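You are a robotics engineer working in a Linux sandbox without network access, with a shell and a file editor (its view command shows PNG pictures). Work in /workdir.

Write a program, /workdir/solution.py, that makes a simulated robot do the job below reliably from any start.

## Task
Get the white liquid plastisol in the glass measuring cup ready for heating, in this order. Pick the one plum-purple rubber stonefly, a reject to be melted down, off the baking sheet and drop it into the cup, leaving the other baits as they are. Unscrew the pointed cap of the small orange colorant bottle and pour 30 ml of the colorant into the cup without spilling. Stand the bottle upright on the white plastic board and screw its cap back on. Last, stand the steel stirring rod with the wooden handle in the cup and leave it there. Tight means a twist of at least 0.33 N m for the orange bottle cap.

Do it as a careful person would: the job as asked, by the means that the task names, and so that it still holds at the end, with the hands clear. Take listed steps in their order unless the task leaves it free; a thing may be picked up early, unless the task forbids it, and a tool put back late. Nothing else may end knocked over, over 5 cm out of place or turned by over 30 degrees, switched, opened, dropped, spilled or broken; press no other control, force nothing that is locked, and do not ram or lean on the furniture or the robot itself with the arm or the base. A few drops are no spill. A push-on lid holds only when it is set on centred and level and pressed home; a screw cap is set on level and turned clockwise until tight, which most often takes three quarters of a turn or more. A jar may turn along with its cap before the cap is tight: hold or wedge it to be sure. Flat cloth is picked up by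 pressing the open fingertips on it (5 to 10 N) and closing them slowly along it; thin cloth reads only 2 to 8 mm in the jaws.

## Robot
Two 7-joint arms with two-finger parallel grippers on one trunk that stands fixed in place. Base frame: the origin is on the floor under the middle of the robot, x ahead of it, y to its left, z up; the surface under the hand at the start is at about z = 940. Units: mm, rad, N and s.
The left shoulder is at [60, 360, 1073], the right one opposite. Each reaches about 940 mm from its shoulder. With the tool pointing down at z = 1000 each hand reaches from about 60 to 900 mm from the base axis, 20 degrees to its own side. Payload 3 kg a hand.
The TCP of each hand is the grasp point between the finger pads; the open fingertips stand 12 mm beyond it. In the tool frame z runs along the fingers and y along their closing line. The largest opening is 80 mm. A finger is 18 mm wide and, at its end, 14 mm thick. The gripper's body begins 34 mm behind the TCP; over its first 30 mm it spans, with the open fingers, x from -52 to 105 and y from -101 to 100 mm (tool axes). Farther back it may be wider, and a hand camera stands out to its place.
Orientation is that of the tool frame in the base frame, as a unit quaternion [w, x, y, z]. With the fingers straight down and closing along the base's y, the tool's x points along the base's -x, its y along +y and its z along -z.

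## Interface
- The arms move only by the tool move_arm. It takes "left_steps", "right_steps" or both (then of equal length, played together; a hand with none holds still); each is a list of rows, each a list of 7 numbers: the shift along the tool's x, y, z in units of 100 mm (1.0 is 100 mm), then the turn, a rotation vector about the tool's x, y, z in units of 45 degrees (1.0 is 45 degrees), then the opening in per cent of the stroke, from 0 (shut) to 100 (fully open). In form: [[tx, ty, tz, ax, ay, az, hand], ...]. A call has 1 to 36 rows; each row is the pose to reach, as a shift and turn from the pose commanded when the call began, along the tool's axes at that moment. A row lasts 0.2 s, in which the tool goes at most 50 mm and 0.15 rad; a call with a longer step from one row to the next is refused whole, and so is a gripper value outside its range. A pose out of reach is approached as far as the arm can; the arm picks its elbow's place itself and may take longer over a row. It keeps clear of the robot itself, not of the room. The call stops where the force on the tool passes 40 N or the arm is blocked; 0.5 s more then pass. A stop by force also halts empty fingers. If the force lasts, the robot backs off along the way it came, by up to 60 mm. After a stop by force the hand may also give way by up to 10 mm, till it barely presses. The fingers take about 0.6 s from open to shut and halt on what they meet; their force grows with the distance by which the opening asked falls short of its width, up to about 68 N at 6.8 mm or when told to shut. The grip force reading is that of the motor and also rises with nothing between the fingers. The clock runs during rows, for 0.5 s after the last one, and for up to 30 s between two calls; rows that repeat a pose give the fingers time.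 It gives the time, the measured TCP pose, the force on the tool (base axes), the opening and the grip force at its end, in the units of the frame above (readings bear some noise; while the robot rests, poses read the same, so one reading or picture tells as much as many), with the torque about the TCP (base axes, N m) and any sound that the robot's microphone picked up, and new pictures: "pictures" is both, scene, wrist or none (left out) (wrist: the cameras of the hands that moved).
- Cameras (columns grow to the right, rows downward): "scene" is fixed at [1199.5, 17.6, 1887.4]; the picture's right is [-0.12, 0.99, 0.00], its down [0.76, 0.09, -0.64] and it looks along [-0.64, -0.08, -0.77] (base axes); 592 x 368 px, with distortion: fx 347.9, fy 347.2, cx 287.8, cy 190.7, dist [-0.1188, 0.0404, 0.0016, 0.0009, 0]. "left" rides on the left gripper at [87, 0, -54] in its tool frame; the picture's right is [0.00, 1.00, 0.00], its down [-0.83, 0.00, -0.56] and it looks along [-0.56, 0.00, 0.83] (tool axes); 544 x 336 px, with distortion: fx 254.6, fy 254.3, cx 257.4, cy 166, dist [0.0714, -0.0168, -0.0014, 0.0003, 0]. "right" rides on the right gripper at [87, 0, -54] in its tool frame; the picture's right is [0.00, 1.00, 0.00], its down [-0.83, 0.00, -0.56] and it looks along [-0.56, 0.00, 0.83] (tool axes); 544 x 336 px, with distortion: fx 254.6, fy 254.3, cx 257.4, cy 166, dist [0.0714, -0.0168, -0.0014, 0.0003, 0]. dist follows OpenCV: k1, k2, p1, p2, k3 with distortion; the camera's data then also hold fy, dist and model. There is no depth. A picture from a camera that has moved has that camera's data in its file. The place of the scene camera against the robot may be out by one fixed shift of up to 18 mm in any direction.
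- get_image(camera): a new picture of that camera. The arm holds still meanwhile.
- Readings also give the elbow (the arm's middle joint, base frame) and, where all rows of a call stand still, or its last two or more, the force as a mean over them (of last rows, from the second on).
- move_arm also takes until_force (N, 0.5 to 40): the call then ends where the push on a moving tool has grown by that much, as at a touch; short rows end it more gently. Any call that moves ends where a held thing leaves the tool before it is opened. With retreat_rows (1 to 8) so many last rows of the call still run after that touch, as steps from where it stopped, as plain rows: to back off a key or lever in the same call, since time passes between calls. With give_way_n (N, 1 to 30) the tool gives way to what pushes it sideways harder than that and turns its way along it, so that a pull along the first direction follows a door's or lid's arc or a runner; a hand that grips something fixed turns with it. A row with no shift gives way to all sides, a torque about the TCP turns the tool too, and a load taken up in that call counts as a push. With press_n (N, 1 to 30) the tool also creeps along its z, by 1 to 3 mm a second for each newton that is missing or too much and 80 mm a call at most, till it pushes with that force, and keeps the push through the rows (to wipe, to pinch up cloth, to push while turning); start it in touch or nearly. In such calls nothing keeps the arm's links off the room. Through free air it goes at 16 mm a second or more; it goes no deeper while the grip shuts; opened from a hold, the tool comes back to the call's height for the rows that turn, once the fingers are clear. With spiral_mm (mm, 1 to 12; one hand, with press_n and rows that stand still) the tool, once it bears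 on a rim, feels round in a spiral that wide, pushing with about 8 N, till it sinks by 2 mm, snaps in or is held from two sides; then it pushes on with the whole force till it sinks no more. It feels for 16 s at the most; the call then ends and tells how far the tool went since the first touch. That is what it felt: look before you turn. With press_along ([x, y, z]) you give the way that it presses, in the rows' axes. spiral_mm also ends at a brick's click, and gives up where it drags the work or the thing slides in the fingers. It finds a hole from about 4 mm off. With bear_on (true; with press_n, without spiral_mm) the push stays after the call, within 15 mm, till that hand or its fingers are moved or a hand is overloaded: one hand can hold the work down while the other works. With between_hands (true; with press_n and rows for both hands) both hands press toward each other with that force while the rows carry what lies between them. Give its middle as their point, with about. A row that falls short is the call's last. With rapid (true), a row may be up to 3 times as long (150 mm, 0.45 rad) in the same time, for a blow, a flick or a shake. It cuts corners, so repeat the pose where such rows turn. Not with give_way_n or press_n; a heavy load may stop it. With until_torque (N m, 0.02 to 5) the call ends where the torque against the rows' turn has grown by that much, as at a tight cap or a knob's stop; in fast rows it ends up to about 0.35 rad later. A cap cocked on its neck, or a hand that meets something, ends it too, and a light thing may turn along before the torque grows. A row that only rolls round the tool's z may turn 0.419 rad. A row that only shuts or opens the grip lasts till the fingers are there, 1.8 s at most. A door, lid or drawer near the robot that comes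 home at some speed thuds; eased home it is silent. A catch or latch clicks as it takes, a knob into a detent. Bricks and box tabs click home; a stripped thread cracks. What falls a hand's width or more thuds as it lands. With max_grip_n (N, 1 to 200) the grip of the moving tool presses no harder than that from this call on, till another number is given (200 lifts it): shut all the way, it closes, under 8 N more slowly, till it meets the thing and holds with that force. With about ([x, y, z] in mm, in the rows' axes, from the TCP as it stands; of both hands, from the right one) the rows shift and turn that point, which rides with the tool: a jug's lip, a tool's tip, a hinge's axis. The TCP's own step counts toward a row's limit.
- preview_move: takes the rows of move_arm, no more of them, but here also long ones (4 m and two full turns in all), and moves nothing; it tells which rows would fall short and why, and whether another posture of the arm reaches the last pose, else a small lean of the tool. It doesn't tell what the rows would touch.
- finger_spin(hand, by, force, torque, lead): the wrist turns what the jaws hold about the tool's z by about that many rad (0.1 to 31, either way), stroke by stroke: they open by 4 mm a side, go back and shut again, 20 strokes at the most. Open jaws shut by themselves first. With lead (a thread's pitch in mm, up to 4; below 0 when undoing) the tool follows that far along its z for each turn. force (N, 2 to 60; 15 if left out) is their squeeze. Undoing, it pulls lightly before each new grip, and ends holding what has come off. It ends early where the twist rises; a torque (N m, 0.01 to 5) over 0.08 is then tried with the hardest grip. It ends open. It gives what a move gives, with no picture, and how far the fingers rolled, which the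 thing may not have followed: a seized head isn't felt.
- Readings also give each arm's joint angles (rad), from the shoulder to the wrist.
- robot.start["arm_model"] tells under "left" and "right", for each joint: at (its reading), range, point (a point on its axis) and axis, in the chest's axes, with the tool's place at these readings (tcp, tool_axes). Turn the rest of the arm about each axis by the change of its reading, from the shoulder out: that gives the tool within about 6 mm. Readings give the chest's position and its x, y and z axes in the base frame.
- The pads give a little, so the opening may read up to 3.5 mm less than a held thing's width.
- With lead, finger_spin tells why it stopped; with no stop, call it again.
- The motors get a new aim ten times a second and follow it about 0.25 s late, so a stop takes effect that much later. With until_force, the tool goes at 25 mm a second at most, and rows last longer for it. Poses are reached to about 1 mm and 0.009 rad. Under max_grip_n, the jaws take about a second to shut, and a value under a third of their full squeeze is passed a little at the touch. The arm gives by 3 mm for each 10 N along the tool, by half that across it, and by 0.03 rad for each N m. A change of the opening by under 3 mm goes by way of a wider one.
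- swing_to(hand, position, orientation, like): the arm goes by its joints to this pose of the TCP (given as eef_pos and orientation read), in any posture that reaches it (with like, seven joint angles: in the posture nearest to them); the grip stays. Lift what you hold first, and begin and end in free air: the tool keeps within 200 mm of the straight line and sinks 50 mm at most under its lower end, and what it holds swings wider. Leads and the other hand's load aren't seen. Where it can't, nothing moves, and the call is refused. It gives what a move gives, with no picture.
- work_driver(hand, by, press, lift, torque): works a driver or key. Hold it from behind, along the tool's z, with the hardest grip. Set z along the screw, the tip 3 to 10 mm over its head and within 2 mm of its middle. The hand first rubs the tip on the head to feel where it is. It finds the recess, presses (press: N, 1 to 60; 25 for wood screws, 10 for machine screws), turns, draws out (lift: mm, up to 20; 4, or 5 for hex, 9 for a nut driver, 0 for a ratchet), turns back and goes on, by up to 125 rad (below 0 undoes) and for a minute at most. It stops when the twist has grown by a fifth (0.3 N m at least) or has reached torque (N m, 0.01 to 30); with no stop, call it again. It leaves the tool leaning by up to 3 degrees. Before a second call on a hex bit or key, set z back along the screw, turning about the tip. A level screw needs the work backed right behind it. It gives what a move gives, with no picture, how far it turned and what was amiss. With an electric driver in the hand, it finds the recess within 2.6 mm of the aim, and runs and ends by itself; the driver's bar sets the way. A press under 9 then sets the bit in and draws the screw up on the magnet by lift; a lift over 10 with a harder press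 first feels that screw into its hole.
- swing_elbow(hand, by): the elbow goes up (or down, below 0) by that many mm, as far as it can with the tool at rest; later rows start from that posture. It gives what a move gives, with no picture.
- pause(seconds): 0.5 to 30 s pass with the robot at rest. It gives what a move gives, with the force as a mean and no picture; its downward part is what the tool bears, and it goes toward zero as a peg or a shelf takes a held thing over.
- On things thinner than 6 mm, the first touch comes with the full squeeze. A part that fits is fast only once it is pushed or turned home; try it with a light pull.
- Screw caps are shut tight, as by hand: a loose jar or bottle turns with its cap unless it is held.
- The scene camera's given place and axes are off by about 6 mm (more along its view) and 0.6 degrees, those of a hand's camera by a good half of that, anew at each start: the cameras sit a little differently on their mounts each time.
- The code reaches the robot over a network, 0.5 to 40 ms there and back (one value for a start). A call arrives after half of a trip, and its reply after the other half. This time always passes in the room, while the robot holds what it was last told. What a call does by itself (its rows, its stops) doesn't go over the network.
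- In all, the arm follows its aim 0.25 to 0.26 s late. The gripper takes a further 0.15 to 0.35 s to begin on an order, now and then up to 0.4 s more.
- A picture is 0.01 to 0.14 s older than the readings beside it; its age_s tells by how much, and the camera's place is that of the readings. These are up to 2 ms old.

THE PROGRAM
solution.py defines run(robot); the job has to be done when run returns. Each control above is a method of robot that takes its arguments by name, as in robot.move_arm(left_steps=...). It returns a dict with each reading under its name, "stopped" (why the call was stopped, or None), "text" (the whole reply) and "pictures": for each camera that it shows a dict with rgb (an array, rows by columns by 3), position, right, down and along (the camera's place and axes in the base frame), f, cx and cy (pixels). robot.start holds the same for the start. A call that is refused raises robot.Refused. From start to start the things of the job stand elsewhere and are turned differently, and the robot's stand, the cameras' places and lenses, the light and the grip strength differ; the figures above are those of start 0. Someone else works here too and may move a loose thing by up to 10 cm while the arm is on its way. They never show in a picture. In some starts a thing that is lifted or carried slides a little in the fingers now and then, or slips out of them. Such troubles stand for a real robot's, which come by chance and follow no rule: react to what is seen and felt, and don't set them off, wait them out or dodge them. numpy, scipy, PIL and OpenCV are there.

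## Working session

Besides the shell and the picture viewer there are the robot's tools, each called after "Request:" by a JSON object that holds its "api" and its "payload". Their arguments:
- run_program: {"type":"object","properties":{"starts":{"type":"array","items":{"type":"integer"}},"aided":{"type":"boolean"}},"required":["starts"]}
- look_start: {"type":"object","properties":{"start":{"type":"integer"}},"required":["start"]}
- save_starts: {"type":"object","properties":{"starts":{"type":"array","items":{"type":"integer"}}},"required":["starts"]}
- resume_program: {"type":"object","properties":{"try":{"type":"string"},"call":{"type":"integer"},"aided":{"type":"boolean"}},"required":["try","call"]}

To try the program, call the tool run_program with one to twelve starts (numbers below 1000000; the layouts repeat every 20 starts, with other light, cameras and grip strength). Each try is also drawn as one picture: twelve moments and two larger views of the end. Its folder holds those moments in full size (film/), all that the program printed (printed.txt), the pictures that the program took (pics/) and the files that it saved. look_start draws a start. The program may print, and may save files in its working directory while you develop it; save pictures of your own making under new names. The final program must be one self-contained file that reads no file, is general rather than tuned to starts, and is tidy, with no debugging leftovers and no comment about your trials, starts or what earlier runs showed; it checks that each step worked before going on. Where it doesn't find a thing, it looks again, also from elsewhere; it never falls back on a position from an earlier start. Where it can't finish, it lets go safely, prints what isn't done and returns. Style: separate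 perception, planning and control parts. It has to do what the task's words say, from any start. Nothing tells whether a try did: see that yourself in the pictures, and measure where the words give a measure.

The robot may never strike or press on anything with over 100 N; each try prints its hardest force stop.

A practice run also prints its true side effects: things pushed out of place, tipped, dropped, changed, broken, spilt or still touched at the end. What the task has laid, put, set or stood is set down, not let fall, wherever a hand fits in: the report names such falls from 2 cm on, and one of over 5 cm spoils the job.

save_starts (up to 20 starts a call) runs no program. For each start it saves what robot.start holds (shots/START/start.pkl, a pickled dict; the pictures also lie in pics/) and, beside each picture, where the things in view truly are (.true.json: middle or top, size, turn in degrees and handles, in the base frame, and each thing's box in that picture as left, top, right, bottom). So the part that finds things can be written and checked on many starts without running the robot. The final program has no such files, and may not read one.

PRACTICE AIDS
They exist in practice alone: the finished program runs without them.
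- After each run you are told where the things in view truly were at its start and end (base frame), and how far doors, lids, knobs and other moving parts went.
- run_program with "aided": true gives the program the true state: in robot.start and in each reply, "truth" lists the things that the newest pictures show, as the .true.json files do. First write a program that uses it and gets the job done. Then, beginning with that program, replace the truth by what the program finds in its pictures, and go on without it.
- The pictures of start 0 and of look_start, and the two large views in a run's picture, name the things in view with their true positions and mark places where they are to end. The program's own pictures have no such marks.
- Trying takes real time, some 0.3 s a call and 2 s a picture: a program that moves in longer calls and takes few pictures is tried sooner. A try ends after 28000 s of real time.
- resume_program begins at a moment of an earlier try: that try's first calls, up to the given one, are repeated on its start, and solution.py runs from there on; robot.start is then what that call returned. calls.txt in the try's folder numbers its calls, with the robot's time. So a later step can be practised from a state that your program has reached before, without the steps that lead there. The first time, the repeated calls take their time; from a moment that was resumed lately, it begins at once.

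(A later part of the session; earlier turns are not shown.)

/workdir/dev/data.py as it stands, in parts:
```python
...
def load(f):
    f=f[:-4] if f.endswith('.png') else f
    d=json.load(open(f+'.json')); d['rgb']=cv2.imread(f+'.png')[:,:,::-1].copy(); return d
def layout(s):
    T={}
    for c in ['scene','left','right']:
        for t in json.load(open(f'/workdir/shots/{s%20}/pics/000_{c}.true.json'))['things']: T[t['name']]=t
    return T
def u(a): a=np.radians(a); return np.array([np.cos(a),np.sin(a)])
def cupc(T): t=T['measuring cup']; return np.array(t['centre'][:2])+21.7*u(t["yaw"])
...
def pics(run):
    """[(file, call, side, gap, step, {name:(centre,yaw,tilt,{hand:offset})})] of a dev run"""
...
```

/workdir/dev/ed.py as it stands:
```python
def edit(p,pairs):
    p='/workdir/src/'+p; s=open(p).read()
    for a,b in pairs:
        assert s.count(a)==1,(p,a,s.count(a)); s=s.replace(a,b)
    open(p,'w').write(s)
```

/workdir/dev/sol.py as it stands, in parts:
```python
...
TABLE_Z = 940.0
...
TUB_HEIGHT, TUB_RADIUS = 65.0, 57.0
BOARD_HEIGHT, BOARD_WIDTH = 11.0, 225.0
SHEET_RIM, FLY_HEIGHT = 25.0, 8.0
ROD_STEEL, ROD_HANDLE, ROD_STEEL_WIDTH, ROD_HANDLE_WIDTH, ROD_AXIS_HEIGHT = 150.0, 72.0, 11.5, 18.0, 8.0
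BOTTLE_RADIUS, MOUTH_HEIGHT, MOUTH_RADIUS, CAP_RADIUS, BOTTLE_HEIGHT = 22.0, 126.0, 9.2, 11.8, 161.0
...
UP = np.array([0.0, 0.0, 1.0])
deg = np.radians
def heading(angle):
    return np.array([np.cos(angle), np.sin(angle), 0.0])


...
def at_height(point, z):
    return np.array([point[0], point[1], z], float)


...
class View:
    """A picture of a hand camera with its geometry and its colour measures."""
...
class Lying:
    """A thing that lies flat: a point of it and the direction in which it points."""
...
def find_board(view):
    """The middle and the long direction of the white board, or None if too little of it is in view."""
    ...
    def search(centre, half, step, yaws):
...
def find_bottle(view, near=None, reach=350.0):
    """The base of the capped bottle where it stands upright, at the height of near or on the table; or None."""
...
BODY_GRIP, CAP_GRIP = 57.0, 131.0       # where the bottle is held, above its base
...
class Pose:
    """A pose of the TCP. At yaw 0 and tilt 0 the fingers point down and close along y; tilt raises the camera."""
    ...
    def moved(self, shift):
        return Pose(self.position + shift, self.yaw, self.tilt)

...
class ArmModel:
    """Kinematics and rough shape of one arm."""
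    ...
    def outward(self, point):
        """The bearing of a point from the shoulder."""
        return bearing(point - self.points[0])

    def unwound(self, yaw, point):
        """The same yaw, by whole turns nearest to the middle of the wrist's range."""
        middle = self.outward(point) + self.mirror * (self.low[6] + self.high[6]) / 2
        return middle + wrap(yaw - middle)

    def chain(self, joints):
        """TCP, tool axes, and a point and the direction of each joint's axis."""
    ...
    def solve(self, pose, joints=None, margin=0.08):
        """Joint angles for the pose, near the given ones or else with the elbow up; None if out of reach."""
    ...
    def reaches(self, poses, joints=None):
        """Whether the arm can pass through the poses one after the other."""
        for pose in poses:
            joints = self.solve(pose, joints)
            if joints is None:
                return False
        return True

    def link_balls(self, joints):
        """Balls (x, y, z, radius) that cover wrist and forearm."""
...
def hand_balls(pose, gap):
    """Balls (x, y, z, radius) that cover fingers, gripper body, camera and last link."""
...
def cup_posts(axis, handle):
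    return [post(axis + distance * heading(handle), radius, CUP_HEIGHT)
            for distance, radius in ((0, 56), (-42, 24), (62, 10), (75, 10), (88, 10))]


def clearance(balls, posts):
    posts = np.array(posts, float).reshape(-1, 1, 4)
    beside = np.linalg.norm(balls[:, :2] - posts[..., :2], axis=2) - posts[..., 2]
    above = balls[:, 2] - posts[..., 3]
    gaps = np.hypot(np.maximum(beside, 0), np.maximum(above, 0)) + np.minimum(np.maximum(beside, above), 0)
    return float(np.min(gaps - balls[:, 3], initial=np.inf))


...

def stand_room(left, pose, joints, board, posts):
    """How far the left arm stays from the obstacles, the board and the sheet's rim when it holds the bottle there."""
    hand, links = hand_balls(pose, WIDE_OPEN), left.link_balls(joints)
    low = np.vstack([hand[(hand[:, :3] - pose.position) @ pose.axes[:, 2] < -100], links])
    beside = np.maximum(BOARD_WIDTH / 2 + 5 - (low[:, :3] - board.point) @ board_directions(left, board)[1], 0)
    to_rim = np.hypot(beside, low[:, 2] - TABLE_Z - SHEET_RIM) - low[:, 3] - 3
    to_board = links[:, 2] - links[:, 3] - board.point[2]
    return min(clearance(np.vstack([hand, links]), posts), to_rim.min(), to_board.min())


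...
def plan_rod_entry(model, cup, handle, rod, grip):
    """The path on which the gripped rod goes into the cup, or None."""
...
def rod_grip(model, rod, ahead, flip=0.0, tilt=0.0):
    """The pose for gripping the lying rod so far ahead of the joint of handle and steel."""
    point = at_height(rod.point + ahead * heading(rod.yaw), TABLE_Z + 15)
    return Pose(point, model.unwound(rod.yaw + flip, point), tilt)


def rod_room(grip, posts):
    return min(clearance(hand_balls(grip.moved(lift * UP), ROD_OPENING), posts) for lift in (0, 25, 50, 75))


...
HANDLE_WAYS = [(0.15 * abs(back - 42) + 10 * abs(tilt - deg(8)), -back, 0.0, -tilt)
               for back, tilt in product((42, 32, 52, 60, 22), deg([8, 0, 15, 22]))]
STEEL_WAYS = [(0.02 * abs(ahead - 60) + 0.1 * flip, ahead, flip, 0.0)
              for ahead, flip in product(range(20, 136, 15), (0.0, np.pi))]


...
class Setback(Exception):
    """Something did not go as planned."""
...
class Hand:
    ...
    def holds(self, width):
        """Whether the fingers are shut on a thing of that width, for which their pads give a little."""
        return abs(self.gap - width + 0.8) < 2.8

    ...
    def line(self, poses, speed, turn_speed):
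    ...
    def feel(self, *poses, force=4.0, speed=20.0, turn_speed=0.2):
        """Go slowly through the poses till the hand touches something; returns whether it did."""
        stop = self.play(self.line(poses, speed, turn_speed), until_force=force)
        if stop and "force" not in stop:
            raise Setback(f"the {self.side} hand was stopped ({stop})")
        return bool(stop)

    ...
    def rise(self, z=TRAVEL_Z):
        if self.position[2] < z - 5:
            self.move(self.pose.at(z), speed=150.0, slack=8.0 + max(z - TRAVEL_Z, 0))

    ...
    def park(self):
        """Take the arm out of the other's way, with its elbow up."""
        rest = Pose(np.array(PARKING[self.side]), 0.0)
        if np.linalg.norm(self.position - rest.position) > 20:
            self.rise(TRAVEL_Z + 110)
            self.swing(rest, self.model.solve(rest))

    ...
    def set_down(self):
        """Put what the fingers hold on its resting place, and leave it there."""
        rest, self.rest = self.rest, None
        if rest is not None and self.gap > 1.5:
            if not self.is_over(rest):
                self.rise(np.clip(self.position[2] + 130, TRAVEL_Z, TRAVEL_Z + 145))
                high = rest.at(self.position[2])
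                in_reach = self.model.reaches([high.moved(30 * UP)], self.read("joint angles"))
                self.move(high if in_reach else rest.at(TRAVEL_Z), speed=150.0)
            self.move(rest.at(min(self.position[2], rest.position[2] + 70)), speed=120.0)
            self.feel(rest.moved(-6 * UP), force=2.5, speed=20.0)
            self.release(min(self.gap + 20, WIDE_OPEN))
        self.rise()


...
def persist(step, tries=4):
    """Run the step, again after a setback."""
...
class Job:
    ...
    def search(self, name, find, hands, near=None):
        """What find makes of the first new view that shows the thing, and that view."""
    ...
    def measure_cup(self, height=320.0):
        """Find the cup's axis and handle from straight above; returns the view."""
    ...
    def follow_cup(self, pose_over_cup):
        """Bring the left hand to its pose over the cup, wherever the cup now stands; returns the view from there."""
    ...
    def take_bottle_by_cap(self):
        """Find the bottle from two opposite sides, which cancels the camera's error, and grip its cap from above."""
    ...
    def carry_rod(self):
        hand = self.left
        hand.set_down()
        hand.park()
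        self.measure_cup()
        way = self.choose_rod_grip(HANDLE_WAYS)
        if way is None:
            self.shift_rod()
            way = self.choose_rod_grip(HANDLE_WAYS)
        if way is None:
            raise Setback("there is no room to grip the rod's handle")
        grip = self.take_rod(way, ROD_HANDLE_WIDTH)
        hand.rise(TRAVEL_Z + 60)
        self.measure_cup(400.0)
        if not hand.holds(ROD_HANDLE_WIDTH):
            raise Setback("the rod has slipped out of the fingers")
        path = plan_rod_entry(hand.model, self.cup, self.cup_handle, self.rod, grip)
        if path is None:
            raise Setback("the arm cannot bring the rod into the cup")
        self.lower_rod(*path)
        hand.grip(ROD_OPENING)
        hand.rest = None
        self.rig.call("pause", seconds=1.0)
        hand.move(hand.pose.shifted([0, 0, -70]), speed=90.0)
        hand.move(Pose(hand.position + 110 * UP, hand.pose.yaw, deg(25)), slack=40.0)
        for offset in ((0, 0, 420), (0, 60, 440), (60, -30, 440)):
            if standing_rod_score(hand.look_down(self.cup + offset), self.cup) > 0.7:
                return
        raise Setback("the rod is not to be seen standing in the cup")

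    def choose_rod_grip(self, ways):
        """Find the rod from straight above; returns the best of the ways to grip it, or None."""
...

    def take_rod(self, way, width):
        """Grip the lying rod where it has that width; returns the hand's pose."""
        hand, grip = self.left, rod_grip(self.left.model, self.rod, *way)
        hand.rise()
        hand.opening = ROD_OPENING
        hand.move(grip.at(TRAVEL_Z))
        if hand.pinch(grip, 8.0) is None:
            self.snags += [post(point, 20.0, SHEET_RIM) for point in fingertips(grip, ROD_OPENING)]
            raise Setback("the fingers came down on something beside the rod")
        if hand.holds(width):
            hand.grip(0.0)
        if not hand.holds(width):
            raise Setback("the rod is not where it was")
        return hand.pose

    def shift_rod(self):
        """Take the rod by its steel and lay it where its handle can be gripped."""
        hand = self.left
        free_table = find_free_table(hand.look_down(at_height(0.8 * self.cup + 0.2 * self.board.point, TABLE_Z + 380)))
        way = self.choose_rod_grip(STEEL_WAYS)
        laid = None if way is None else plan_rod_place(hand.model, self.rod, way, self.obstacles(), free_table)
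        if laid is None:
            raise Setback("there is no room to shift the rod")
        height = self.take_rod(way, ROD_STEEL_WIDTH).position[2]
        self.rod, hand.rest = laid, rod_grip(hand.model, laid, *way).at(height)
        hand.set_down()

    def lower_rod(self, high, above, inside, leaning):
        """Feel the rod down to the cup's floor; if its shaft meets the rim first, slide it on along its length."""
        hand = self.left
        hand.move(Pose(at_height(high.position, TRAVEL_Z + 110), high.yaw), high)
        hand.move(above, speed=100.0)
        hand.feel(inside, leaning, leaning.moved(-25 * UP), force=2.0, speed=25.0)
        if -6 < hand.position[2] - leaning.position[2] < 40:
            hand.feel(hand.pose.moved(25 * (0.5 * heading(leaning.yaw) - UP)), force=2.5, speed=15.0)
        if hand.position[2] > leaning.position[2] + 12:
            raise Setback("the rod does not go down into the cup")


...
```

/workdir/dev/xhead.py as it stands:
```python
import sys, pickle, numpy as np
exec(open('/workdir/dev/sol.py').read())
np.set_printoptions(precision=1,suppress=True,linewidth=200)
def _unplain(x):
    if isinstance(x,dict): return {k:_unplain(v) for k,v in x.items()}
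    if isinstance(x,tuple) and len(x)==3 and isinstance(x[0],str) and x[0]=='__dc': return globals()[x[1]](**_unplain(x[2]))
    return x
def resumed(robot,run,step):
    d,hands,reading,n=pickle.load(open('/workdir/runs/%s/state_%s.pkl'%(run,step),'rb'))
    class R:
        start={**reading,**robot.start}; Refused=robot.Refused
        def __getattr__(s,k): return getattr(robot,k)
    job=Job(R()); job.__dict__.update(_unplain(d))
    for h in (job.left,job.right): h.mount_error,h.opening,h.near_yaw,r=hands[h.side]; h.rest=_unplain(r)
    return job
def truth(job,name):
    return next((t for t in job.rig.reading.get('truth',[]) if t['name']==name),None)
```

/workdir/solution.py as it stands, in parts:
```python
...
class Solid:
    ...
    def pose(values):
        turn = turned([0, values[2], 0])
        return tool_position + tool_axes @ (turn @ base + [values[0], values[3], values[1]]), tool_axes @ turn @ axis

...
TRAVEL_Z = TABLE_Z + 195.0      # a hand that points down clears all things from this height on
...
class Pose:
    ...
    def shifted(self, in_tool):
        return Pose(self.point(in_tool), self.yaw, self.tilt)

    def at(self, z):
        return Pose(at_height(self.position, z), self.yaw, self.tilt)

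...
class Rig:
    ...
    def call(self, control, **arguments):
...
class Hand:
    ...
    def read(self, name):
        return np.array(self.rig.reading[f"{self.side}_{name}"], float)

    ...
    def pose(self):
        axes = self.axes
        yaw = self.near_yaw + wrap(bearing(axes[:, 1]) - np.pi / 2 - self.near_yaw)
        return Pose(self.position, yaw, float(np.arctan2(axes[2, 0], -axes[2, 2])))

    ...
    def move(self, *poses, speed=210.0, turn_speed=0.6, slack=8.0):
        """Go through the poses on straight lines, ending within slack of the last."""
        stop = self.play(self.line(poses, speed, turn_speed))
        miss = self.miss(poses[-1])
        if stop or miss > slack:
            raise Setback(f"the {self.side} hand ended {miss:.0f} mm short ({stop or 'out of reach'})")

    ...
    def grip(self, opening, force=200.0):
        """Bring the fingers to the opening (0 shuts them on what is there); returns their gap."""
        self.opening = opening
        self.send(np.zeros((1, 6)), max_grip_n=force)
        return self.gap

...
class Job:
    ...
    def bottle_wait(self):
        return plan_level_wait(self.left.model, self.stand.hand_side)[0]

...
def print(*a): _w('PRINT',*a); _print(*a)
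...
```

View /workdir/dev/o.png

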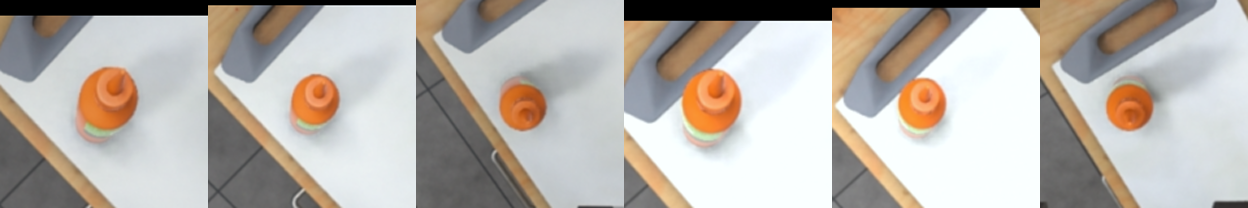

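```bash
cd /workdir; sed -n '147,160p' runs/034_start204/calls.txt; cat dev/xhead.py > solution.py; cat >> solution.py <<'EOF'
def run(robot):
    d,hands,reading,n=pickle.load(open('/workdir/runs/034_start204/state_close_bottle.pkl','rb'))
    job=resumed(robot,'034_start204','close_bottle'); left,right=job.left,job.right
    def show(tag):
        job.rig.call('get_image',camera='left'); t=truth(job,'orange colorant bottle')
        print(tag,left.position,left.gap,left.read('contact_force'),left.read('moment'),t and (t['centre'],t['tilt'],((np.array(t['centre'])-left.position)@left.axes).round(1)))
    left.opening=0.0
    show('start')
    g=left.grip(0.0,4.0); show('eased')
    left.grip(g+6); show('open6')
    left.grip(80.); show('open')
    back = left.pose.shifted([0, 0, -12])
    left.move(back, back.at(TRAVEL_Z + 50), speed=100.0); show('up')
    left.move(job.bottle_wait()); job.rig.call('get_image',camera='scene'); print(truth(job,'orange colorant bottle'))
EOF
```

```text
147 307.5 s move_arm
148 308.6 s move_arm
149 345.3 s finger_spin
150 346.4 s move_arm
151 347.7 s move_arm
152 349.3 s move_arm
153 352.1 s swing_to
154 353.4 s move_arm
155 354.5 s move_arm
156 355.6 s move_arm
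157 358.3 s move_arm
158 361.0 s move_arm
159 364.4 s swing_to
160 368.9 s move_arm
```

Request:
{"api": "resume_program", "payload": {"try": "034_start204", "call": 153, "aided": true}}

```text
start 204: the program ran to its end; ended at 350 s after 11 calls; force stops 1, the hardest at 40 N; side effects: none; picture: runs/035_start204/film.png
truly, at the start (base frame, mm): plum stonefly middle [739.0, 183.0, 947.0], turned 37.0 degrees; measuring cup middle [451.0, 84.0, 998.0], turned 44.0 degrees; orange colorant bottle middle [424.0, -59.0, 1003.0], turned -112.0 degrees; white board top [778.0, -297.0, 950.0], turned -45.0 degrees; stirring rod middle [414.0, 210.0, 948.0], turned 48.0 degrees; orange bottle cap middle [424.0, -59.0, 1080.0], turned -112.0 degrees; black stonefly middle [675.0, 321.0, 947.0], turned 10.0 degrees; black stonefly middle [695.0, 358.0, 947.0], turned 5.0 degrees; plastic board middle [778.0, -297.0, 945.0], turned -45.0 degrees; tub lid middle [738.0, 55.0, 999.0], turned -45.0 degrees; brown stonefly middle [737.0, 324.0, 947.0], turned 125.0 degrees
truly, at the end (base frame, mm): measuring cup middle [451.0, 84.0, 998.0], turned 44.0 degrees; orange colorant bottle middle [688.0, -250.0, 1014.0], turned -92.0 degrees; white board top [776.0, -298.0, 950.0], turned -45.0 degrees; stirring rod middle [414.0, 210.0, 948.0], turned 48.0 degrees; tub lid middle [738.0, 55.0, 999.0], turned -45.0 degrees; plastisol puck middle [738.0, 55.0, 967.0], turned -45.0 degrees; bait tub middle [738.0, 55.0, 974.0], turned -45.0 degrees; baking sheet middle [788.0, 160.0, 952.0], turned -43.0 degrees; black stonefly middle [675.0, 321.0, 947.0], turned 10.0 degrees; brown stonefly middle [761.0, 289.0, 947.0], turned 105.0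 degrees; amber grub middle [807.0, 46.0, 949.0]; brown stonefly middle [737.0, 324.0, 947.0], turned 125.0 degrees; olive grub middle [832.0, 60.0, 949.0], turned -43.0 degrees; lime stonefly middle [850.0, 205.0, 948.0]; black stonefly middle [695.0, 358.0, 947.0], turned 5.0 degrees; olive grub middle [846.0, 74.0, 949.0], turned -43.0 degrees
truly, parts that move: hook drawer slides from 0 (shut) to 300 (open) mm: 0 at the start, 0 to 0 on the way, 0 at the end; tool drawer slides from 0 (shut) to 300 (open) mm: 0 at the start, 0 to 0 on the way, 0 at the end
start [ 688.3 -250.6 1007.4] 42.6 [ 0.2 -0.4 -0.1] [0. 0. 0.] ([688.0, -250.0, 1014.0], 1, array([ 6.6, -0.1, -0.6]))
eased [ 688.3 -250.7 1007.3] 43.7 [ 0.9 -0.1  0.6] [ 0.  0. -0.] ([688.0, -250.0, 1014.0], 0, array([ 6.7, -0.1, -0.7]))
open6 [ 688.3 -250.7 1007.4] 49.7 [0.3 0.6 0.6] [0. 0. 0.] ([688.0, -250.0, 1014.0], 0, array([ 6.6, -0.1, -0.7]))
open [ 688.3 -250.7 1007.4] 79.8 [ 0.1 -0.1  0.5] [ 0.  0. -0.] ([688.0, -250.0, 1014.0], 0, array([ 6.6, -0.1, -0.7]))
up [ 682.1 -239.9 1184.9] 79.8 [ 0.7 -0.3 -0.9] [-0.  0. -0.] ([688.0, -250.0, 1014.0], 0, array([-171. ,   -0.2,   10.7]))
{'name': 'orange colorant bottle', 'centre': [688.0, -250.0, 1014.0], 'size': [44.0, 44.0, 126.0], 'yaw': -92.0, 'tilt': 0, 'foot_top_z': [951.0, 1077.0]}
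```

```bash
cd /workdir; cat > dev/mc5.py <<'EOF'
import sys; sys.path.insert(0,'/workdir/dev')
import sol,numpy as np,time,itertools,collections
from sol import *
from data import *
np.set_printoptions(precision=0,suppress=True,linewidth=200)
st=pickle.load(open(f'/workdir/shots/0/start.pkl','rb')); L=ArmModel(st,'left')
A=np.array([u(135),u(45)]); rng=np.random.default_rng(1)
def grip(rod,ahead,flip,tilt):
    h=max(15,2+12*np.cos(tilt)+9*abs(np.sin(tilt)))
    p=at_height(rod.point+ahead*heading(rod.yaw),TABLE_Z+h); return Pose(p,L.unwound(rod.yaw+flip,p),tilt)
def ok(rod,ways,posts):
    for w in ways:
        g=grip(rod,*w)
        if rod_room(g,posts)>=0 and L.reaches([g.at(TRAVEL_Z),g]): return w
sets={'handle':[w[1:] for w in HANDLE_WAYS],'steel':[w[1:] for w in STEEL_WAYS],
 'tip':[(a,f,0.) for a in (142,-25,-45,-63) for f in (0,np.pi)],
 't20':[(a,f,deg(t)) for a in (60,90,120,142,-25,-45,-63) for f in (0,np.pi) for t in (20,-20)],
 't35':[(a,f,deg(t)) for a in (60,90,120,142,-25,-45,-63) for f in (0,np.pi) for t in (35,-35)],
 't45':[(a,f,deg(t)) for a in (60,90,120,142,-25,-45,-63) for f in (0,np.pi) for t in (45,)]}
cnt=collections.Counter()
for k in range(600):
    T=layout(k%20); cup=np.r_[cupc(T),940.]; h=deg(T['measuring cup']['yaw']+180); b=np.array(T['white board']['top'])
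    r=T['stirring rod']; yaw=deg(r['yaw']); 
    if k<20: print(k,r['centre'],r['yaw'],cup,round(np.degrees(h)))
    a=rng.uniform(0,6.28); c=np.r_[r['centre'][:2],948.]+rng.uniform(40,105)*heading(a); yaw+=deg(rng.uniform(-15,15))
    rod=Lying(c-39*heading(yaw),yaw); line=rod.point+np.arange(-72,151,6.)[:,None]*heading(yaw)
    t=(line[:,:2]-b[:2])@A.T
    if np.linalg.norm(line[:,:2]-cup[:2],axis=1).min()<60 or t[:,0].max()>640 or t[:,1].min()<-140 or (t[:,1].max()>125 and t[t[:,1]>125,0].min()<545): continue
    posts=cup_posts(cup,h)
    res=next((n for n,w in sets.items() if ok(rod,w,posts)),'none'); cnt[res]+=1
print(cnt)
rod=Lying(np.array([454.,-70.5,948]),1.21); posts=cup_posts(np.array([420,26.,940]),4.57)
for n,w in sets.items(): print(n,ok(rod,w,posts))
EOF
python3 dev/mc5.py
```

```text
0 [374.0, 105.0, 948.0] 45.0 [456. -65. 940.] 54
1 [374.0, 94.0, 948.0] -146.0 [442. -16. 940.] 216
2 [317.0, 143.0, 948.0] -115.0 [355.   7. 940.] 316
3 [408.0, 119.0, 948.0] -88.0 [532.  18. 940.] 311
4 [414.0, 209.0, 948.0] 48.0 [467.  99. 940.] 224
5 [339.0, 141.0, 948.0] 45.0 [453.  69. 940.] 181
6 [314.0, 140.0, 948.0] 48.0 [386.  24. 940.] 26
7 [374.0, 176.0, 948.0] 45.0 [475. 118. 940.] 289
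8 [327.0, 93.0, 948.0] -109.0 [401. -30. 940.] 324
9 [339.0, 211.0, 948.0] 45.0 [430.  78. 940.] 117
10 [374.0, 105.0, 948.0] 45.0 [426.  19. 940.] 214
11 [388.0, 251.0, 948.0] 39.0 [399.  97. 940.] 38
12 [307.0, 186.0, 948.0] 63.0 [512. 103. 940.] 139
13 [499.0, 148.0, 948.0] 132.0 [386.  36. 940.] 54
14 [339.0, 211.0, 948.0] 45.0 [423. 162. 940.] 305
15 [346.0, 140.0, 948.0] -123.0 [477.  63. 940.] 59
16 [339.0, 141.0, 948.0] 45.0 [421.  22. 940.] 59
17 [338.0, 141.0, 948.0] 45.0 [420. -34. 940.] 102
18 [374.0, 105.0, 948.0] 45.0 [499.  -3. 940.] 142
19 [440.0, 170.0, 948.0] 128.0 [421.  26. 940.] 262
Counter({'handle': 123, 'steel': 68, 't20': 2, 'tip': 2})
handle None
steel None
tip (-63, 3.141592653589793, 0.0)
t20 (-45, 3.141592653589793, np.float64(0.3490658503988659))
t35 (142, 3.141592653589793, np.float64(-0.6108652381980153))
t45 (-25, 3.141592653589793, np.float64(0.7853981633974483))
```

```bash
cd /workdir; cat > dev/q2.py <<'EOF'
import sys; sys.path.insert(0,'/workdir/dev')
import sol,numpy as np,re
from sol import *
from data import *
np.set_printoptions(precision=2,suppress=True,linewidth=200)
def unp(x):
    if isinstance(x,dict): return {k:unp(v) for k,v in x.items()}
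    if isinstance(x,tuple) and len(x)==3 and isinstance(x[0],str) and x[0]=='__dc': return getattr(sol,x[1])(**unp(x[2]))
    return x
for run in sorted(glob.glob('/workdir/runs/034_start*')):
    d,h,rd,_=pickle.load(open(run+'/state_close_bottle.pkl','rb')); d=unp(d)
    st=pickle.load(open(f'/workdir/shots/0/start.pkl','rb')); L=ArmModel(st,'left'); S=d['stand']; posts=cup_posts(d['cup'],d['cup_handle'])
    o=L.outward(S.pose.position); j=L.solve(S.pose,[-o,0.9,0,1.1,2.4*S.hand_side,0.6,0.5*S.hand_side],0.15); ja=np.array(rd['left_joint angles'])
    print(run[-3:],'plan',j,'actual',ja,'room plan %.0f'%clearance(L.link_balls(j),posts),'actual %.0f'%clearance(L.link_balls(ja),posts),'back',[round(clearance(L.link_balls(L.solve(S.pose.shifted([0,0,-b]).moved(u_*UP),ja)),posts)) for b,u_ in ((12,0),(12,30),(0,30),(6,30),(12,60))])
EOF
python3 dev/q2.py
```

```text
203 plan [0.79 1.01 0.03 0.98 2.71 0.45 0.36] actual [0.67 1.02 0.23 0.97 2.66 0.42 0.24] room plan 20 actual 12 back [6, 35, 42, 38, 66]
204 plan [0.72 0.88 0.04 1.23 2.61 0.59 0.43] actual [0.58 0.9  0.25 1.21 2.54 0.54 0.33] room plan 83 actual 82 back [87, 99, 102, 104, 113]
205 plan [0.7  0.81 0.05 1.34 2.63 0.63 0.39] actual [0.57 0.83 0.24 1.31 2.59 0.57 0.29] room plan 66 actual 68 back [56, 68, 78, 73, 86]
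207 plan [0.67 0.89 0.04 1.2  2.6  0.58 0.44] actual [0.58 0.92 0.18 1.16 2.55 0.54 0.38] room plan 65 actual 68 back [55, 67, 76, 72, 84]
209 plan [0.63 0.75 0.06 1.45 2.65 0.67 0.35] actual [0.52 0.76 0.21 1.45 2.62 0.65 0.28] room plan 57 actual 58 back [50, 62, 71, 67, 80]
210 plan [0.72 0.89 0.04 1.21 2.6  0.58 0.43] actual [0.62 0.9  0.2  1.2  2.57 0.54 0.34] room plan 61 actual 64 back [54, 66, 75, 70, 82]
215 plan [0.67 0.89 0.04 1.2  2.6  0.58 0.44] actual [0.58 0.92 0.18 1.16 2.55 0.54 0.37] room plan 59 actual 63 back [49, 62, 72, 67, 79]
219 plan [0.7  0.81 0.05 1.34 2.63 0.63 0.39] actual [0.6  0.84 0.2  1.31 2.6  0.59 0.31] room plan 55 actual 60 back [47, 60, 69, 64, 78]
```

```bash
cd /workdir; cat >> dev/q2.py <<'EOF'
    if run.endswith('203'):
        print(d['cup'],np.degrees(d['cup_handle']),S.pose)
        jb=L.solve(S.pose.shifted([0,0,-12]),ja)
        for b in L.link_balls(jb): print(b,[round(clearance(b[None],[p])) for p in posts])
        hb=hand_balls(S.pose.shifted([0,0,-12]),80); print('hand',clearance(hb,posts))
        _,_,P,D=L.chain(jb); w,side,back=P[4],-D[5],D[4]; print(w,side,back,P[3],P[6])
        for o_,l,r in ((0,55,54),(0,110,54),(0,165,56),(45,55,50),(45,110,48)): print(o_,l,round(clearance(np.array([[*(w+o_*side+l*back),r]]),posts)))
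EOF
python3 dev/q2.py | sed -n '1,25p' | cut -c1-200; ls runs/034_start203/film; grep -n "" runs/034_start203/calls.txt | sed -n '170,177p'; grep -B3 -A3 "wrist leant" runs/013_start0/log.txt | cut -c1-200
```

```text
203 plan [0.79 1.01 0.03 0.98 2.71 0.45 0.36] actual [0.67 1.02 0.23 0.97 2.66 0.42 0.24] room plan 20 actual 12 back [6, 35, 42, 38, 66]
[534.32  17.92 940.  ] 312.0 Pose(position=array([ 683.47, -295.99, 1008.  ]), yaw=np.float64(2.1562464190591157), tilt=1.5707963267948966)
[ 584.27 -163.22 1051.02   50.  ] [82, 152, 75, 65, 56]
[ 291.1   159.29 1186.78   75.  ] [186, 179, 281, 293, 304]
[ 546.96 -123.82 1094.05   56.  ] [38, 102, 42, 36, 32]
[ 612.13  -80.61 1110.97   56.  ] [33, 98, 21, 13, 6]
[ 587.09  -37.98 1136.37   40.  ] [43, 84, 41, 40, 40]
[ 549.02   -3.99 1158.38   36.  ] [66, 76, 70, 74, 79]
[ 488.96   15.41 1174.68   48.  ] [71, 71, 99, 107, 115]
[ 423.62   25.93 1186.71   58.  ] [84, 87, 142, 151, 160]
[ 392.07   64.24 1210.41   58.  ] [123, 121, 191, 201, 211]
[ 357.65  106.03 1236.27   60.  ] [169, 165, 245, 255, 266]
hand -0.04173044392408087
[ 546.96 -123.82 1094.05] [0.81 0.54 0.21] [-0.57  0.7   0.43] [ 291.1   159.29 1186.78] [ 621.57 -202.63 1007.99]
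0 55 25
0 110 35
0 165 57
45 55 26
45 110 47
204 plan [0.72 0.88 0.04 1.23 2.61 0.59 0.43] actual [0.58 0.9  0.25 1.21 2.54 0.54 0.33] room plan 83 actual 82 back [87, 99, 102, 104, 113]
205 plan [0.7  0.81 0.05 1.34 2.63 0.63 0.39] actual [0.57 0.83 0.24 1.31 2.59 0.57 0.29] room plan 66 actual 68 back [56, 68, 78, 73, 86]
207 plan [0.67 0.89 0.04 1.2  2.6  0.58 0.44] actual [0.58 0.92 0.18 1.16 2.55 0.54 0.38] room plan 65 actual 68 back [55, 67, 76, 72, 84]
209 plan [0.63 0.75 0.06 1.45 2.65 0.67 0.35] actual [0.52 0.76 0.21 1.45 2.62 0.65 0.28] room plan 57 actual 58 back [50, 62, 71, 67, 80]
210 plan [0.72 0.89 0.04 1.21 2.6  0.58 0.43] actual [0.62 0.9  0.2  1.2  2.57 0.54 0.34] room plan 61 actual 64 back [54, 66, 75, 70, 82]
215 plan [0.67 0.89 0.04 1.2  2.6  0.58 0.44] actual [0.58 0.92 0.18 1.16 2.55 0.54 0.37] room plan 59 actual 63 back [49, 62, 72, 67, 79]
00_0s.png
01_27s.png
02_49s.png
03_75s.png
04_92s.png
05_118s.png
06_156s.png
07_197s.png
08_234s.png
09_291s.png
10_366s.png
11_441s.png
170:170 353.1 s swing_to
171:171 354.3 s move_arm
172:172 355.7 s move_arm
173:173 356.8 s move_arm
174:174 359.6 s move_arm
175:175 362.6 s move_arm
176:176 366.0 s swing_to
177:177 369.8 s move_arm
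[82 160s 319]   pic left gap 42.7 fly [456 -64 950] y-32 t60 | cup [469 -47 998] y-126 t0 | bottle [ 496  -15 1115] y114 t74 l[ 7.1 -0.4 -0. ] | rod [374 105 948] y45 t0 | cap [ 687 -419 1251] y-135 t
[83 165s 335] === step stand_bottle
[84 165s 337]   pic left gap 42.7 fly [456 -64 950] y-32 t60 | cup [469 -47 998] y-126 t0 | bottle [ 709 -224 1142] y128 t0 l[7.4 0.2 0.2] | rod [374 105 948] y45 t0 | cap [ 687 -419 1250] y-135 t1 r[
[86 170s 356]   ! move_arm ['the left wrist leant on something, up to 47 N', 'hardest press of base, trunk or arm so far: 47 N', 'stops so far: 1', 'stopped in row 14 (left hand): the arm was blocked 
[86 170s 356] PRINT Not done: standing the bottle on the board; screwing the cap on; standing the rod in the cup. Reason: the left hand was stopped (stopped in row 14 (left hand): the arm was blocked 
```

```bash
cd /workdir; cat > /tmp/e5.py <<'EOF'
import sys; sys.path.insert(0,'/workdir/dev')
from ed import edit
edit('p2_plan.py',[
('''STEEL_WAYS = [(0.02 * abs(ahead - 60) + 0.1 * flip, ahead, flip, 0.0)
              for ahead, flip in product(range(20, 136, 15), (0.0, np.pi))]
''','''SHIFTING_WAYS = [(0.03 * abs(ahead - 60) + 0.1 * flip + 15 * abs(tilt), ahead, flip, tilt)
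                 for ahead, flip, tilt in product((-62, -45, -25, *range(20, 141, 15)), (0.0, np.pi), deg([0, 22, -22]))]
'''),
('''def stand_room(''','''def is_on_board(board, point):
    along, across = (abs((point - board.point) @ heading(board.yaw + turn)) for turn in (0, np.pi / 2))
    return along < BOARD_LENGTH / 2 - BOTTLE_RADIUS and across < BOARD_WIDTH / 2 - BOTTLE_RADIUS


def stand_room('''),
])
edit('p0_head.py',[("BOARD_HEIGHT, BOARD_WIDTH = 11.0, 225.0","BOARD_HEIGHT, BOARD_WIDTH, BOARD_LENGTH = 11.0, 225.0, 300.0")])
edit('p3_hand.py',[
("""            self.feel(rest.moved(-6 * UP), force=2.5, speed=20.0)
""","""            if self.feel(rest.moved(-6 * UP), force=2.5, speed=20.0):
                self.move(self.pose.moved(1.0 * UP))
"""),
])
edit('p4_job.py',[
('''        back = left.pose.shifted([0, 0, -12])
        left.move(back, back.at(TRAVEL_Z + 50), speed=100.0)
        left.move(self.bottle_wait())
        left.park()
        self.search("the capped bottle on the board", lambda view: find_bottle(view, self.bottle, 30.0), (right,),
                    self.bottle + [-30, -60, 360])
        right.park()
''','''        back = left.pose.shifted([40, 0, -8])
        left.move(back, back.at(TRAVEL_Z + 50), speed=100.0)
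        left.move(self.bottle_wait())
        left.park()
        persist(self.check_bottle)
        right.park()

    def check_bottle(self):
        """See that the capped bottle stands on the board, and put it back if it has been moved."""
        hand = self.right
        hand.set_down()
        self.bottle, _ = self.search("the capped bottle", lambda view: find_bottle(view, self.bottle, 130.0), (hand,),
                                     self.bottle + [-20, 0, 350])
        if not is_on_board(self.board, self.bottle):
            self.take_bottle_by_cap()
            self.bottle = at_height(self.stand.pose.position, self.bottle[2])
            hand.rest = Pose(self.bottle + CAP_GRIP * UP, hand.pose.yaw)
            raise Setback("the bottle had been moved off its place")
'''),
('''        grip = self.take_rod(way, ROD_HANDLE_WIDTH)
        hand.rise(TRAVEL_Z + 60)
        self.measure_cup(400.0)
        if not hand.holds(ROD_HANDLE_WIDTH):
            raise Setback("the rod has slipped out of the fingers")
        path = plan_rod_entry(hand.model, self.cup, self.cup_handle, self.rod, grip)
        if path is None:
            raise Setback("the arm cannot bring the rod into the cup")
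        self.lower_rod(*path)
''','''        grip = self.take_rod(way)
        hand.rise(TRAVEL_Z + 60)
        self.measure_cup(400.0)
        self.lower_rod(grip)
'''),
('''    def take_rod(self, way, width):
        """Grip the lying rod where it has that width; returns the hand's pose."""
        hand, grip = self.left, rod_grip(self.left.model, self.rod, *way)
''','''    def take_rod(self, way):
        """Grip the lying rod in that way; returns the hand's pose."""
        hand, grip = self.left, rod_grip(self.left.model, self.rod, *way)
        width = ROD_STEEL_WIDTH if way[0] > 0 else ROD_HANDLE_WIDTH
'''),
('''"""Take the rod by its steel and lay it where its handle can be gripped."""''','''"""Take the rod wherever there is room for the hand, and lay it where its handle can be gripped."""'''),
("self.choose_rod_grip(STEEL_WAYS)","self.choose_rod_grip(SHIFTING_WAYS)"),
("self.take_rod(way, ROD_STEEL_WIDTH)","self.take_rod(way)"),
('''    def lower_rod(self, high, above, inside, leaning):
        """Feel the rod down to the cup's floor; if its shaft meets the rim first, slide it on along its length."""
        hand = self.left
        hand.move(Pose(at_height(high.position, TRAVEL_Z + 110), high.yaw), high)
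        hand.move(above, speed=100.0)
''','''    def lower_rod(self, grip):
        """Feel the rod down to the cup's floor; if its shaft meets the rim first, slide it on along its length."""
        hand = self.left

        def entry():
            path = plan_rod_entry(hand.model, self.cup, self.cup_handle, self.rod, grip)
            if path is None:
                raise Setback("the arm cannot bring the rod into the cup")
            return path

        high = entry()[0]
        hand.move(Pose(at_height(high.position, TRAVEL_Z + 110), high.yaw), high)
        self.follow_cup(lambda: entry()[0])
        if not hand.holds(ROD_HANDLE_WIDTH):
            raise Setback("the rod has slipped out of the fingers")
        _, above, inside, leaning = entry()
        hand.move(above, speed=100.0)
'''),
])
EOF
python3 /tmp/e5.py; echo "_RESUME=('034_start219','stand_rod')" > dev/conf.py; python3 dev/build.py dev/foot.py; python3 dev/names.py | grep -v "STEP\|MARGIN"; python3 - <<'EOF'
import sys; sys.path.insert(0,'/workdir/dev')
import sol,numpy as np,cv2
from data import *
import sol
mar=cv2.minAreaRect
def spy(p):
    r=mar(p); print(np.round(r[1]),len(p)*4); return r
cv2.minAreaRect=spy
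for run in ('034_start203','034_start207','034_start209','034_start219'):
    d,h,_,_=pickle.load(open('/workdir/runs/'+run+'/state_open_bottle.pkl','rb'))
    P=[p for p in pics(run) if p[2]=='right'][2]
    sol.find_board(sol.View(load(P[0]),P[3],h['right'][0]))
EOF
```

```text
lines 1860 longest 124
[ 61. 129.] 5172
[107.  20.] 2040
[223. 352.] 64416
[210.  88.] 11400
[163.  17.] 2684
[225. 346.] 65268
[47. 47.] 1308
[57.  8.] 576
[28.  8.] 296
[223. 352.] 63116
[20.  8.] 212
[23.  8.] 240
[223. 346.] 63132
```

Request:
{"api": "resume_program", "payload": {"try": "034_start219", "call": 203, "aided": true}}

```text
start 219: the program crashed; ended at 481 s after 0 calls; force stops 0; side effects: none; picture: runs/036_start219/film.png
truly, at the start (base frame, mm): plum stonefly middle [704.0, 218.0, 947.0], turned 37.0 degrees; measuring cup middle [418.0, 5.0, 998.0], turned 82.0 degrees; orange colorant bottle middle [558.0, -97.0, 1003.0], turned -94.0 degrees; white board top [742.0, -262.0, 950.0], turned -45.0 degrees; stirring rod middle [440.0, 170.0, 948.0], turned 128.0 degrees; orange bottle cap middle [558.0, -97.0, 1080.0], turned -94.0 degrees; tub lid middle [703.0, 90.0, 999.0], turned -45.0 degrees
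truly, at the end (base frame, mm): plum stonefly middle [410.0, 16.0, 950.0], turned 47.0 degrees; measuring cup middle [418.0, 5.0, 998.0], turned 82.0 degrees; orange colorant bottle middle [677.0, -241.0, 1014.0], turned -74.0 degrees; white board top [742.0, -262.0, 950.0], turned -45.0 degrees; stirring rod middle [468.0, -37.0, 948.0], turned 70.0 degrees; black stonefly middle [640.0, 357.0, 947.0], turned 10.0 degrees; black stonefly middle [659.0, 393.0, 947.0], turned 5.0 degrees; brown stonefly middle [701.0, 359.0, 947.0], turned 125.0 degrees; brown stonefly middle [725.0, 324.0, 947.0], turned 105.0 degrees
truly, parts that move: hook drawer slides from 0 (shut) to 300 (open) mm: 0 at the start, 0 to 0 on the way, 0 at the end; tool drawer slides from 0 (shut) to 300 (open) mm: 0 at the start, 0 to 0 on the way, 0 at the end
Traceback (most recent call last):
  File "solution.py", line 1855, in run
    step()
    ~~~~^^
  File "solution.py", line 1927, in g
    try: f(self)
         ~^^^^^^
  File "solution.py", line 1754, in stand_rod
    self.rod = self.recall("the rod", find_rod, "left", (0, 1, 2, 3))
               ~~~~~~~~~~~^^^^^^^^^^^^^^^^^^^^^^^^^^^^^^^^^^^^^^^^^^^
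  File "solution.py", line 1286, in recall
    found = find(self.survey_views[side][index])
                 ~~~~~~~~~~~~~~~~~^^^^^^
KeyError: 'left'
```

```bash
cd /workdir; ls; cat dev/conf.py; cat dev/foot.py; cat dev/build.py; wc -l src/*
```

```text
dev
dump.py
pics
runs
shots
solution.py
src
src_v21
src_v25
src_v28
start0
_RESUME=('034_start219','stand_rod')

# ---------------- dev footer ----------------
import time as _time, pickle as _pickle, json as _json, sys as _sys, traceback as _tb
np.set_printoptions(precision=2,suppress=True,linewidth=200)
_LOG=open('log.txt','w'); _S={'n':0,'t0':_time.time(),'clock':0}
_print=print
def _w(*a): _print('[%d %.0fs %.0f]'%(_S['n'],_S['clock'],_time.time()-_S['t0']),*a,file=_LOG,flush=True)
def print(*a): _w('PRINT',*a); _print(*a)
def _short(x):
    if isinstance(x,(tuple,list)): return [_short(y) for y in x][:5]
    if isinstance(x,np.ndarray) and x.size>7: return 'med %.2f'%np.median(x)
    if isinstance(x,float): return round(float(x),2)
    return x
def _spy(name):
    f=globals()[name]
    def g(*a,**k):
        r=f(*a,**k); _w(' ',name,_short(r)); return r
    globals()[name]=g
for _n in 'find_mount_error find_cup find_cup_handle find_level added_volume find_tub find_board find_fly shows_fly_in_fingers find_rod standing_rod_score find_bottle find_in_fingers find_standing_bottle find_cap plan_fly_grip first_free plan_stand plan_gauge clearest_rod_grip plan_rod_place'.split(): _spy(_n)
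_feel,_grip,_spin,_fit=Hand.feel,Hand.grip,Hand.spin,Solid.fit
def _f(self,*p,**k):
    r=_feel(self,*p,**k); _w('  feel',self.side,r,self.position,'to end',self.position-p[-1].position,'F',self.read('contact_force')); return r
def _g(self,*a):
    r=_grip(self,*a); _w('  grip',self.side,a,r); return r
def _s(self,*a):
    r=_spin(self,*a); _w('  spin',a,r[1],self.position,self.gap); return r
Hand.feel,Hand.grip,Hand.spin=_f,_g,_s
_SHORT={'plum stonefly':'fly','orange colorant bottle':'bottle','orange bottle cap':'cap','stirring rod':'rod','measuring cup':'cup','white board':'board'}
_call=Rig.call
def _logged(self,control,**k):
    r=_call(self,control,**k); _S['n']+=1; _S['clock']=r.get('clock',_S['clock'])
    extra=[l for l in r['text'].split('\n') if l and not l.startswith(('left_','right_','chest','clock','left joints','right joints','stops so far','hardest press'))]
    if extra and control!='get_image': _w('  !',control,[e[:150] for e in extra])
    if abs(r.get('left_elbow',[0,0])[1])>480: _w('  elbow',control,r['left_elbow'])
    if control=='get_image':
        side=k['camera']; out=[]
        for t in r.get('truth',[]):
            if t['name'] in _SHORT:
                c=np.array(t.get('centre',t.get('top',[0,0,0]))); s='%s %s y%d t%d'%(_SHORT[t['name']],c.astype(int),t.get('yaw',0),t.get('tilt',0))
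                for h in ('left','right'):
                    p=np.array(self.reading[h+'_eef_pos']); R=Rotation.from_quat(np.roll(self.reading[h+'_orientation'],-1)).as_matrix()
                    if np.linalg.norm(c-p)<110 and t['name'] not in ('measuring cup','white board'): s+=' %s%s'%(h[0],((c-p)@R).round(1))
                out.append(s)
        _w('  pic',side,'gap',self.reading[side+'_finger_gap'],' | '.join(out))
    return r
Rig.call=_logged
def _state(job):
    d={k:v for k,v in job.__dict__.items() if k not in('rig','left','right')}
    return _pickle.dumps((_plain(d),{h.side:(h.mount_error,h.opening,h.near_yaw,_plain(h.rest)) for h in (job.left,job.right)},{k:v for k,v in job.rig.reading.items() if k not in('pictures','truth')},_S['n']))
def _plain(x):
    if isinstance(x,dict): return {k:_plain(v) for k,v in x.items() if k!='survey_views'}
    if hasattr(x,'__dataclass_fields__'): return ('__dc',type(x).__name__,_plain(x.__dict__))
    return x
def _unplain(x):
    if isinstance(x,dict): return {k:_unplain(v) for k,v in x.items()}
    if isinstance(x,tuple) and len(x)==3 and isinstance(x[0],str) and x[0]=='__dc': return globals()[x[1]](**_unplain(x[2]))
    return x
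_NAMES=['survey','drop_fly','open_bottle','pour','stand_bottle','close_bottle','stand_rod']
_RESUME=None; _ONLY=None
exec(open('/workdir/dev/conf.py').read())
def _wrap(name):
    f=getattr(Job,name)
    def g(self):
        if _RESUME and _NAMES.index(name)<_NAMES.index(_RESUME[1]): return
        if _ONLY and name not in _ONLY: return
        _w('=== step',name); open('state_%s.pkl'%name,'wb').write(_state(self))
        try: f(self)
        except Setback: raise
        except Exception: _w(_tb.format_exc()); raise
    setattr(Job,name,g)
for _n in _NAMES: _wrap(_n)
if _RESUME:
    _init=Job.__init__
    def _resumed(self,robot):
        d,hands,reading,n=_pickle.load(open('/workdir/runs/%s/state_%s.pkl'%_RESUME,'rb'))
        class R:
            start={**reading,**robot.start}; Refused=robot.Refused
            def __getattr__(s,k): return getattr(robot,k)
        _init(self,R()); self.__dict__.update(_unplain(d)); _S['n']=n
        for h in (self.left,self.right): h.mount_error,h.opening,h.near_yaw,r=hands[h.side]; h.rest=_unplain(r)
    Job.__init__=_resumed
import glob,sys
src=''.join(open(f).read() for f in sorted(glob.glob('/workdir/src/p[0-9]_*.py')))
open('/workdir/dev/sol.py','w').write(src)
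if len(sys.argv)>1:
    open('/workdir/solution.py','w').write(src+(open(sys.argv[1]).read() if sys.argv[1]!='clean' else ''))
   60 src/p0_head.py
  537 src/p1_see.py
  391 src/p2_plan.py
  212 src/p3_hand.py
  660 src/p4_job.py
 1860 total
```

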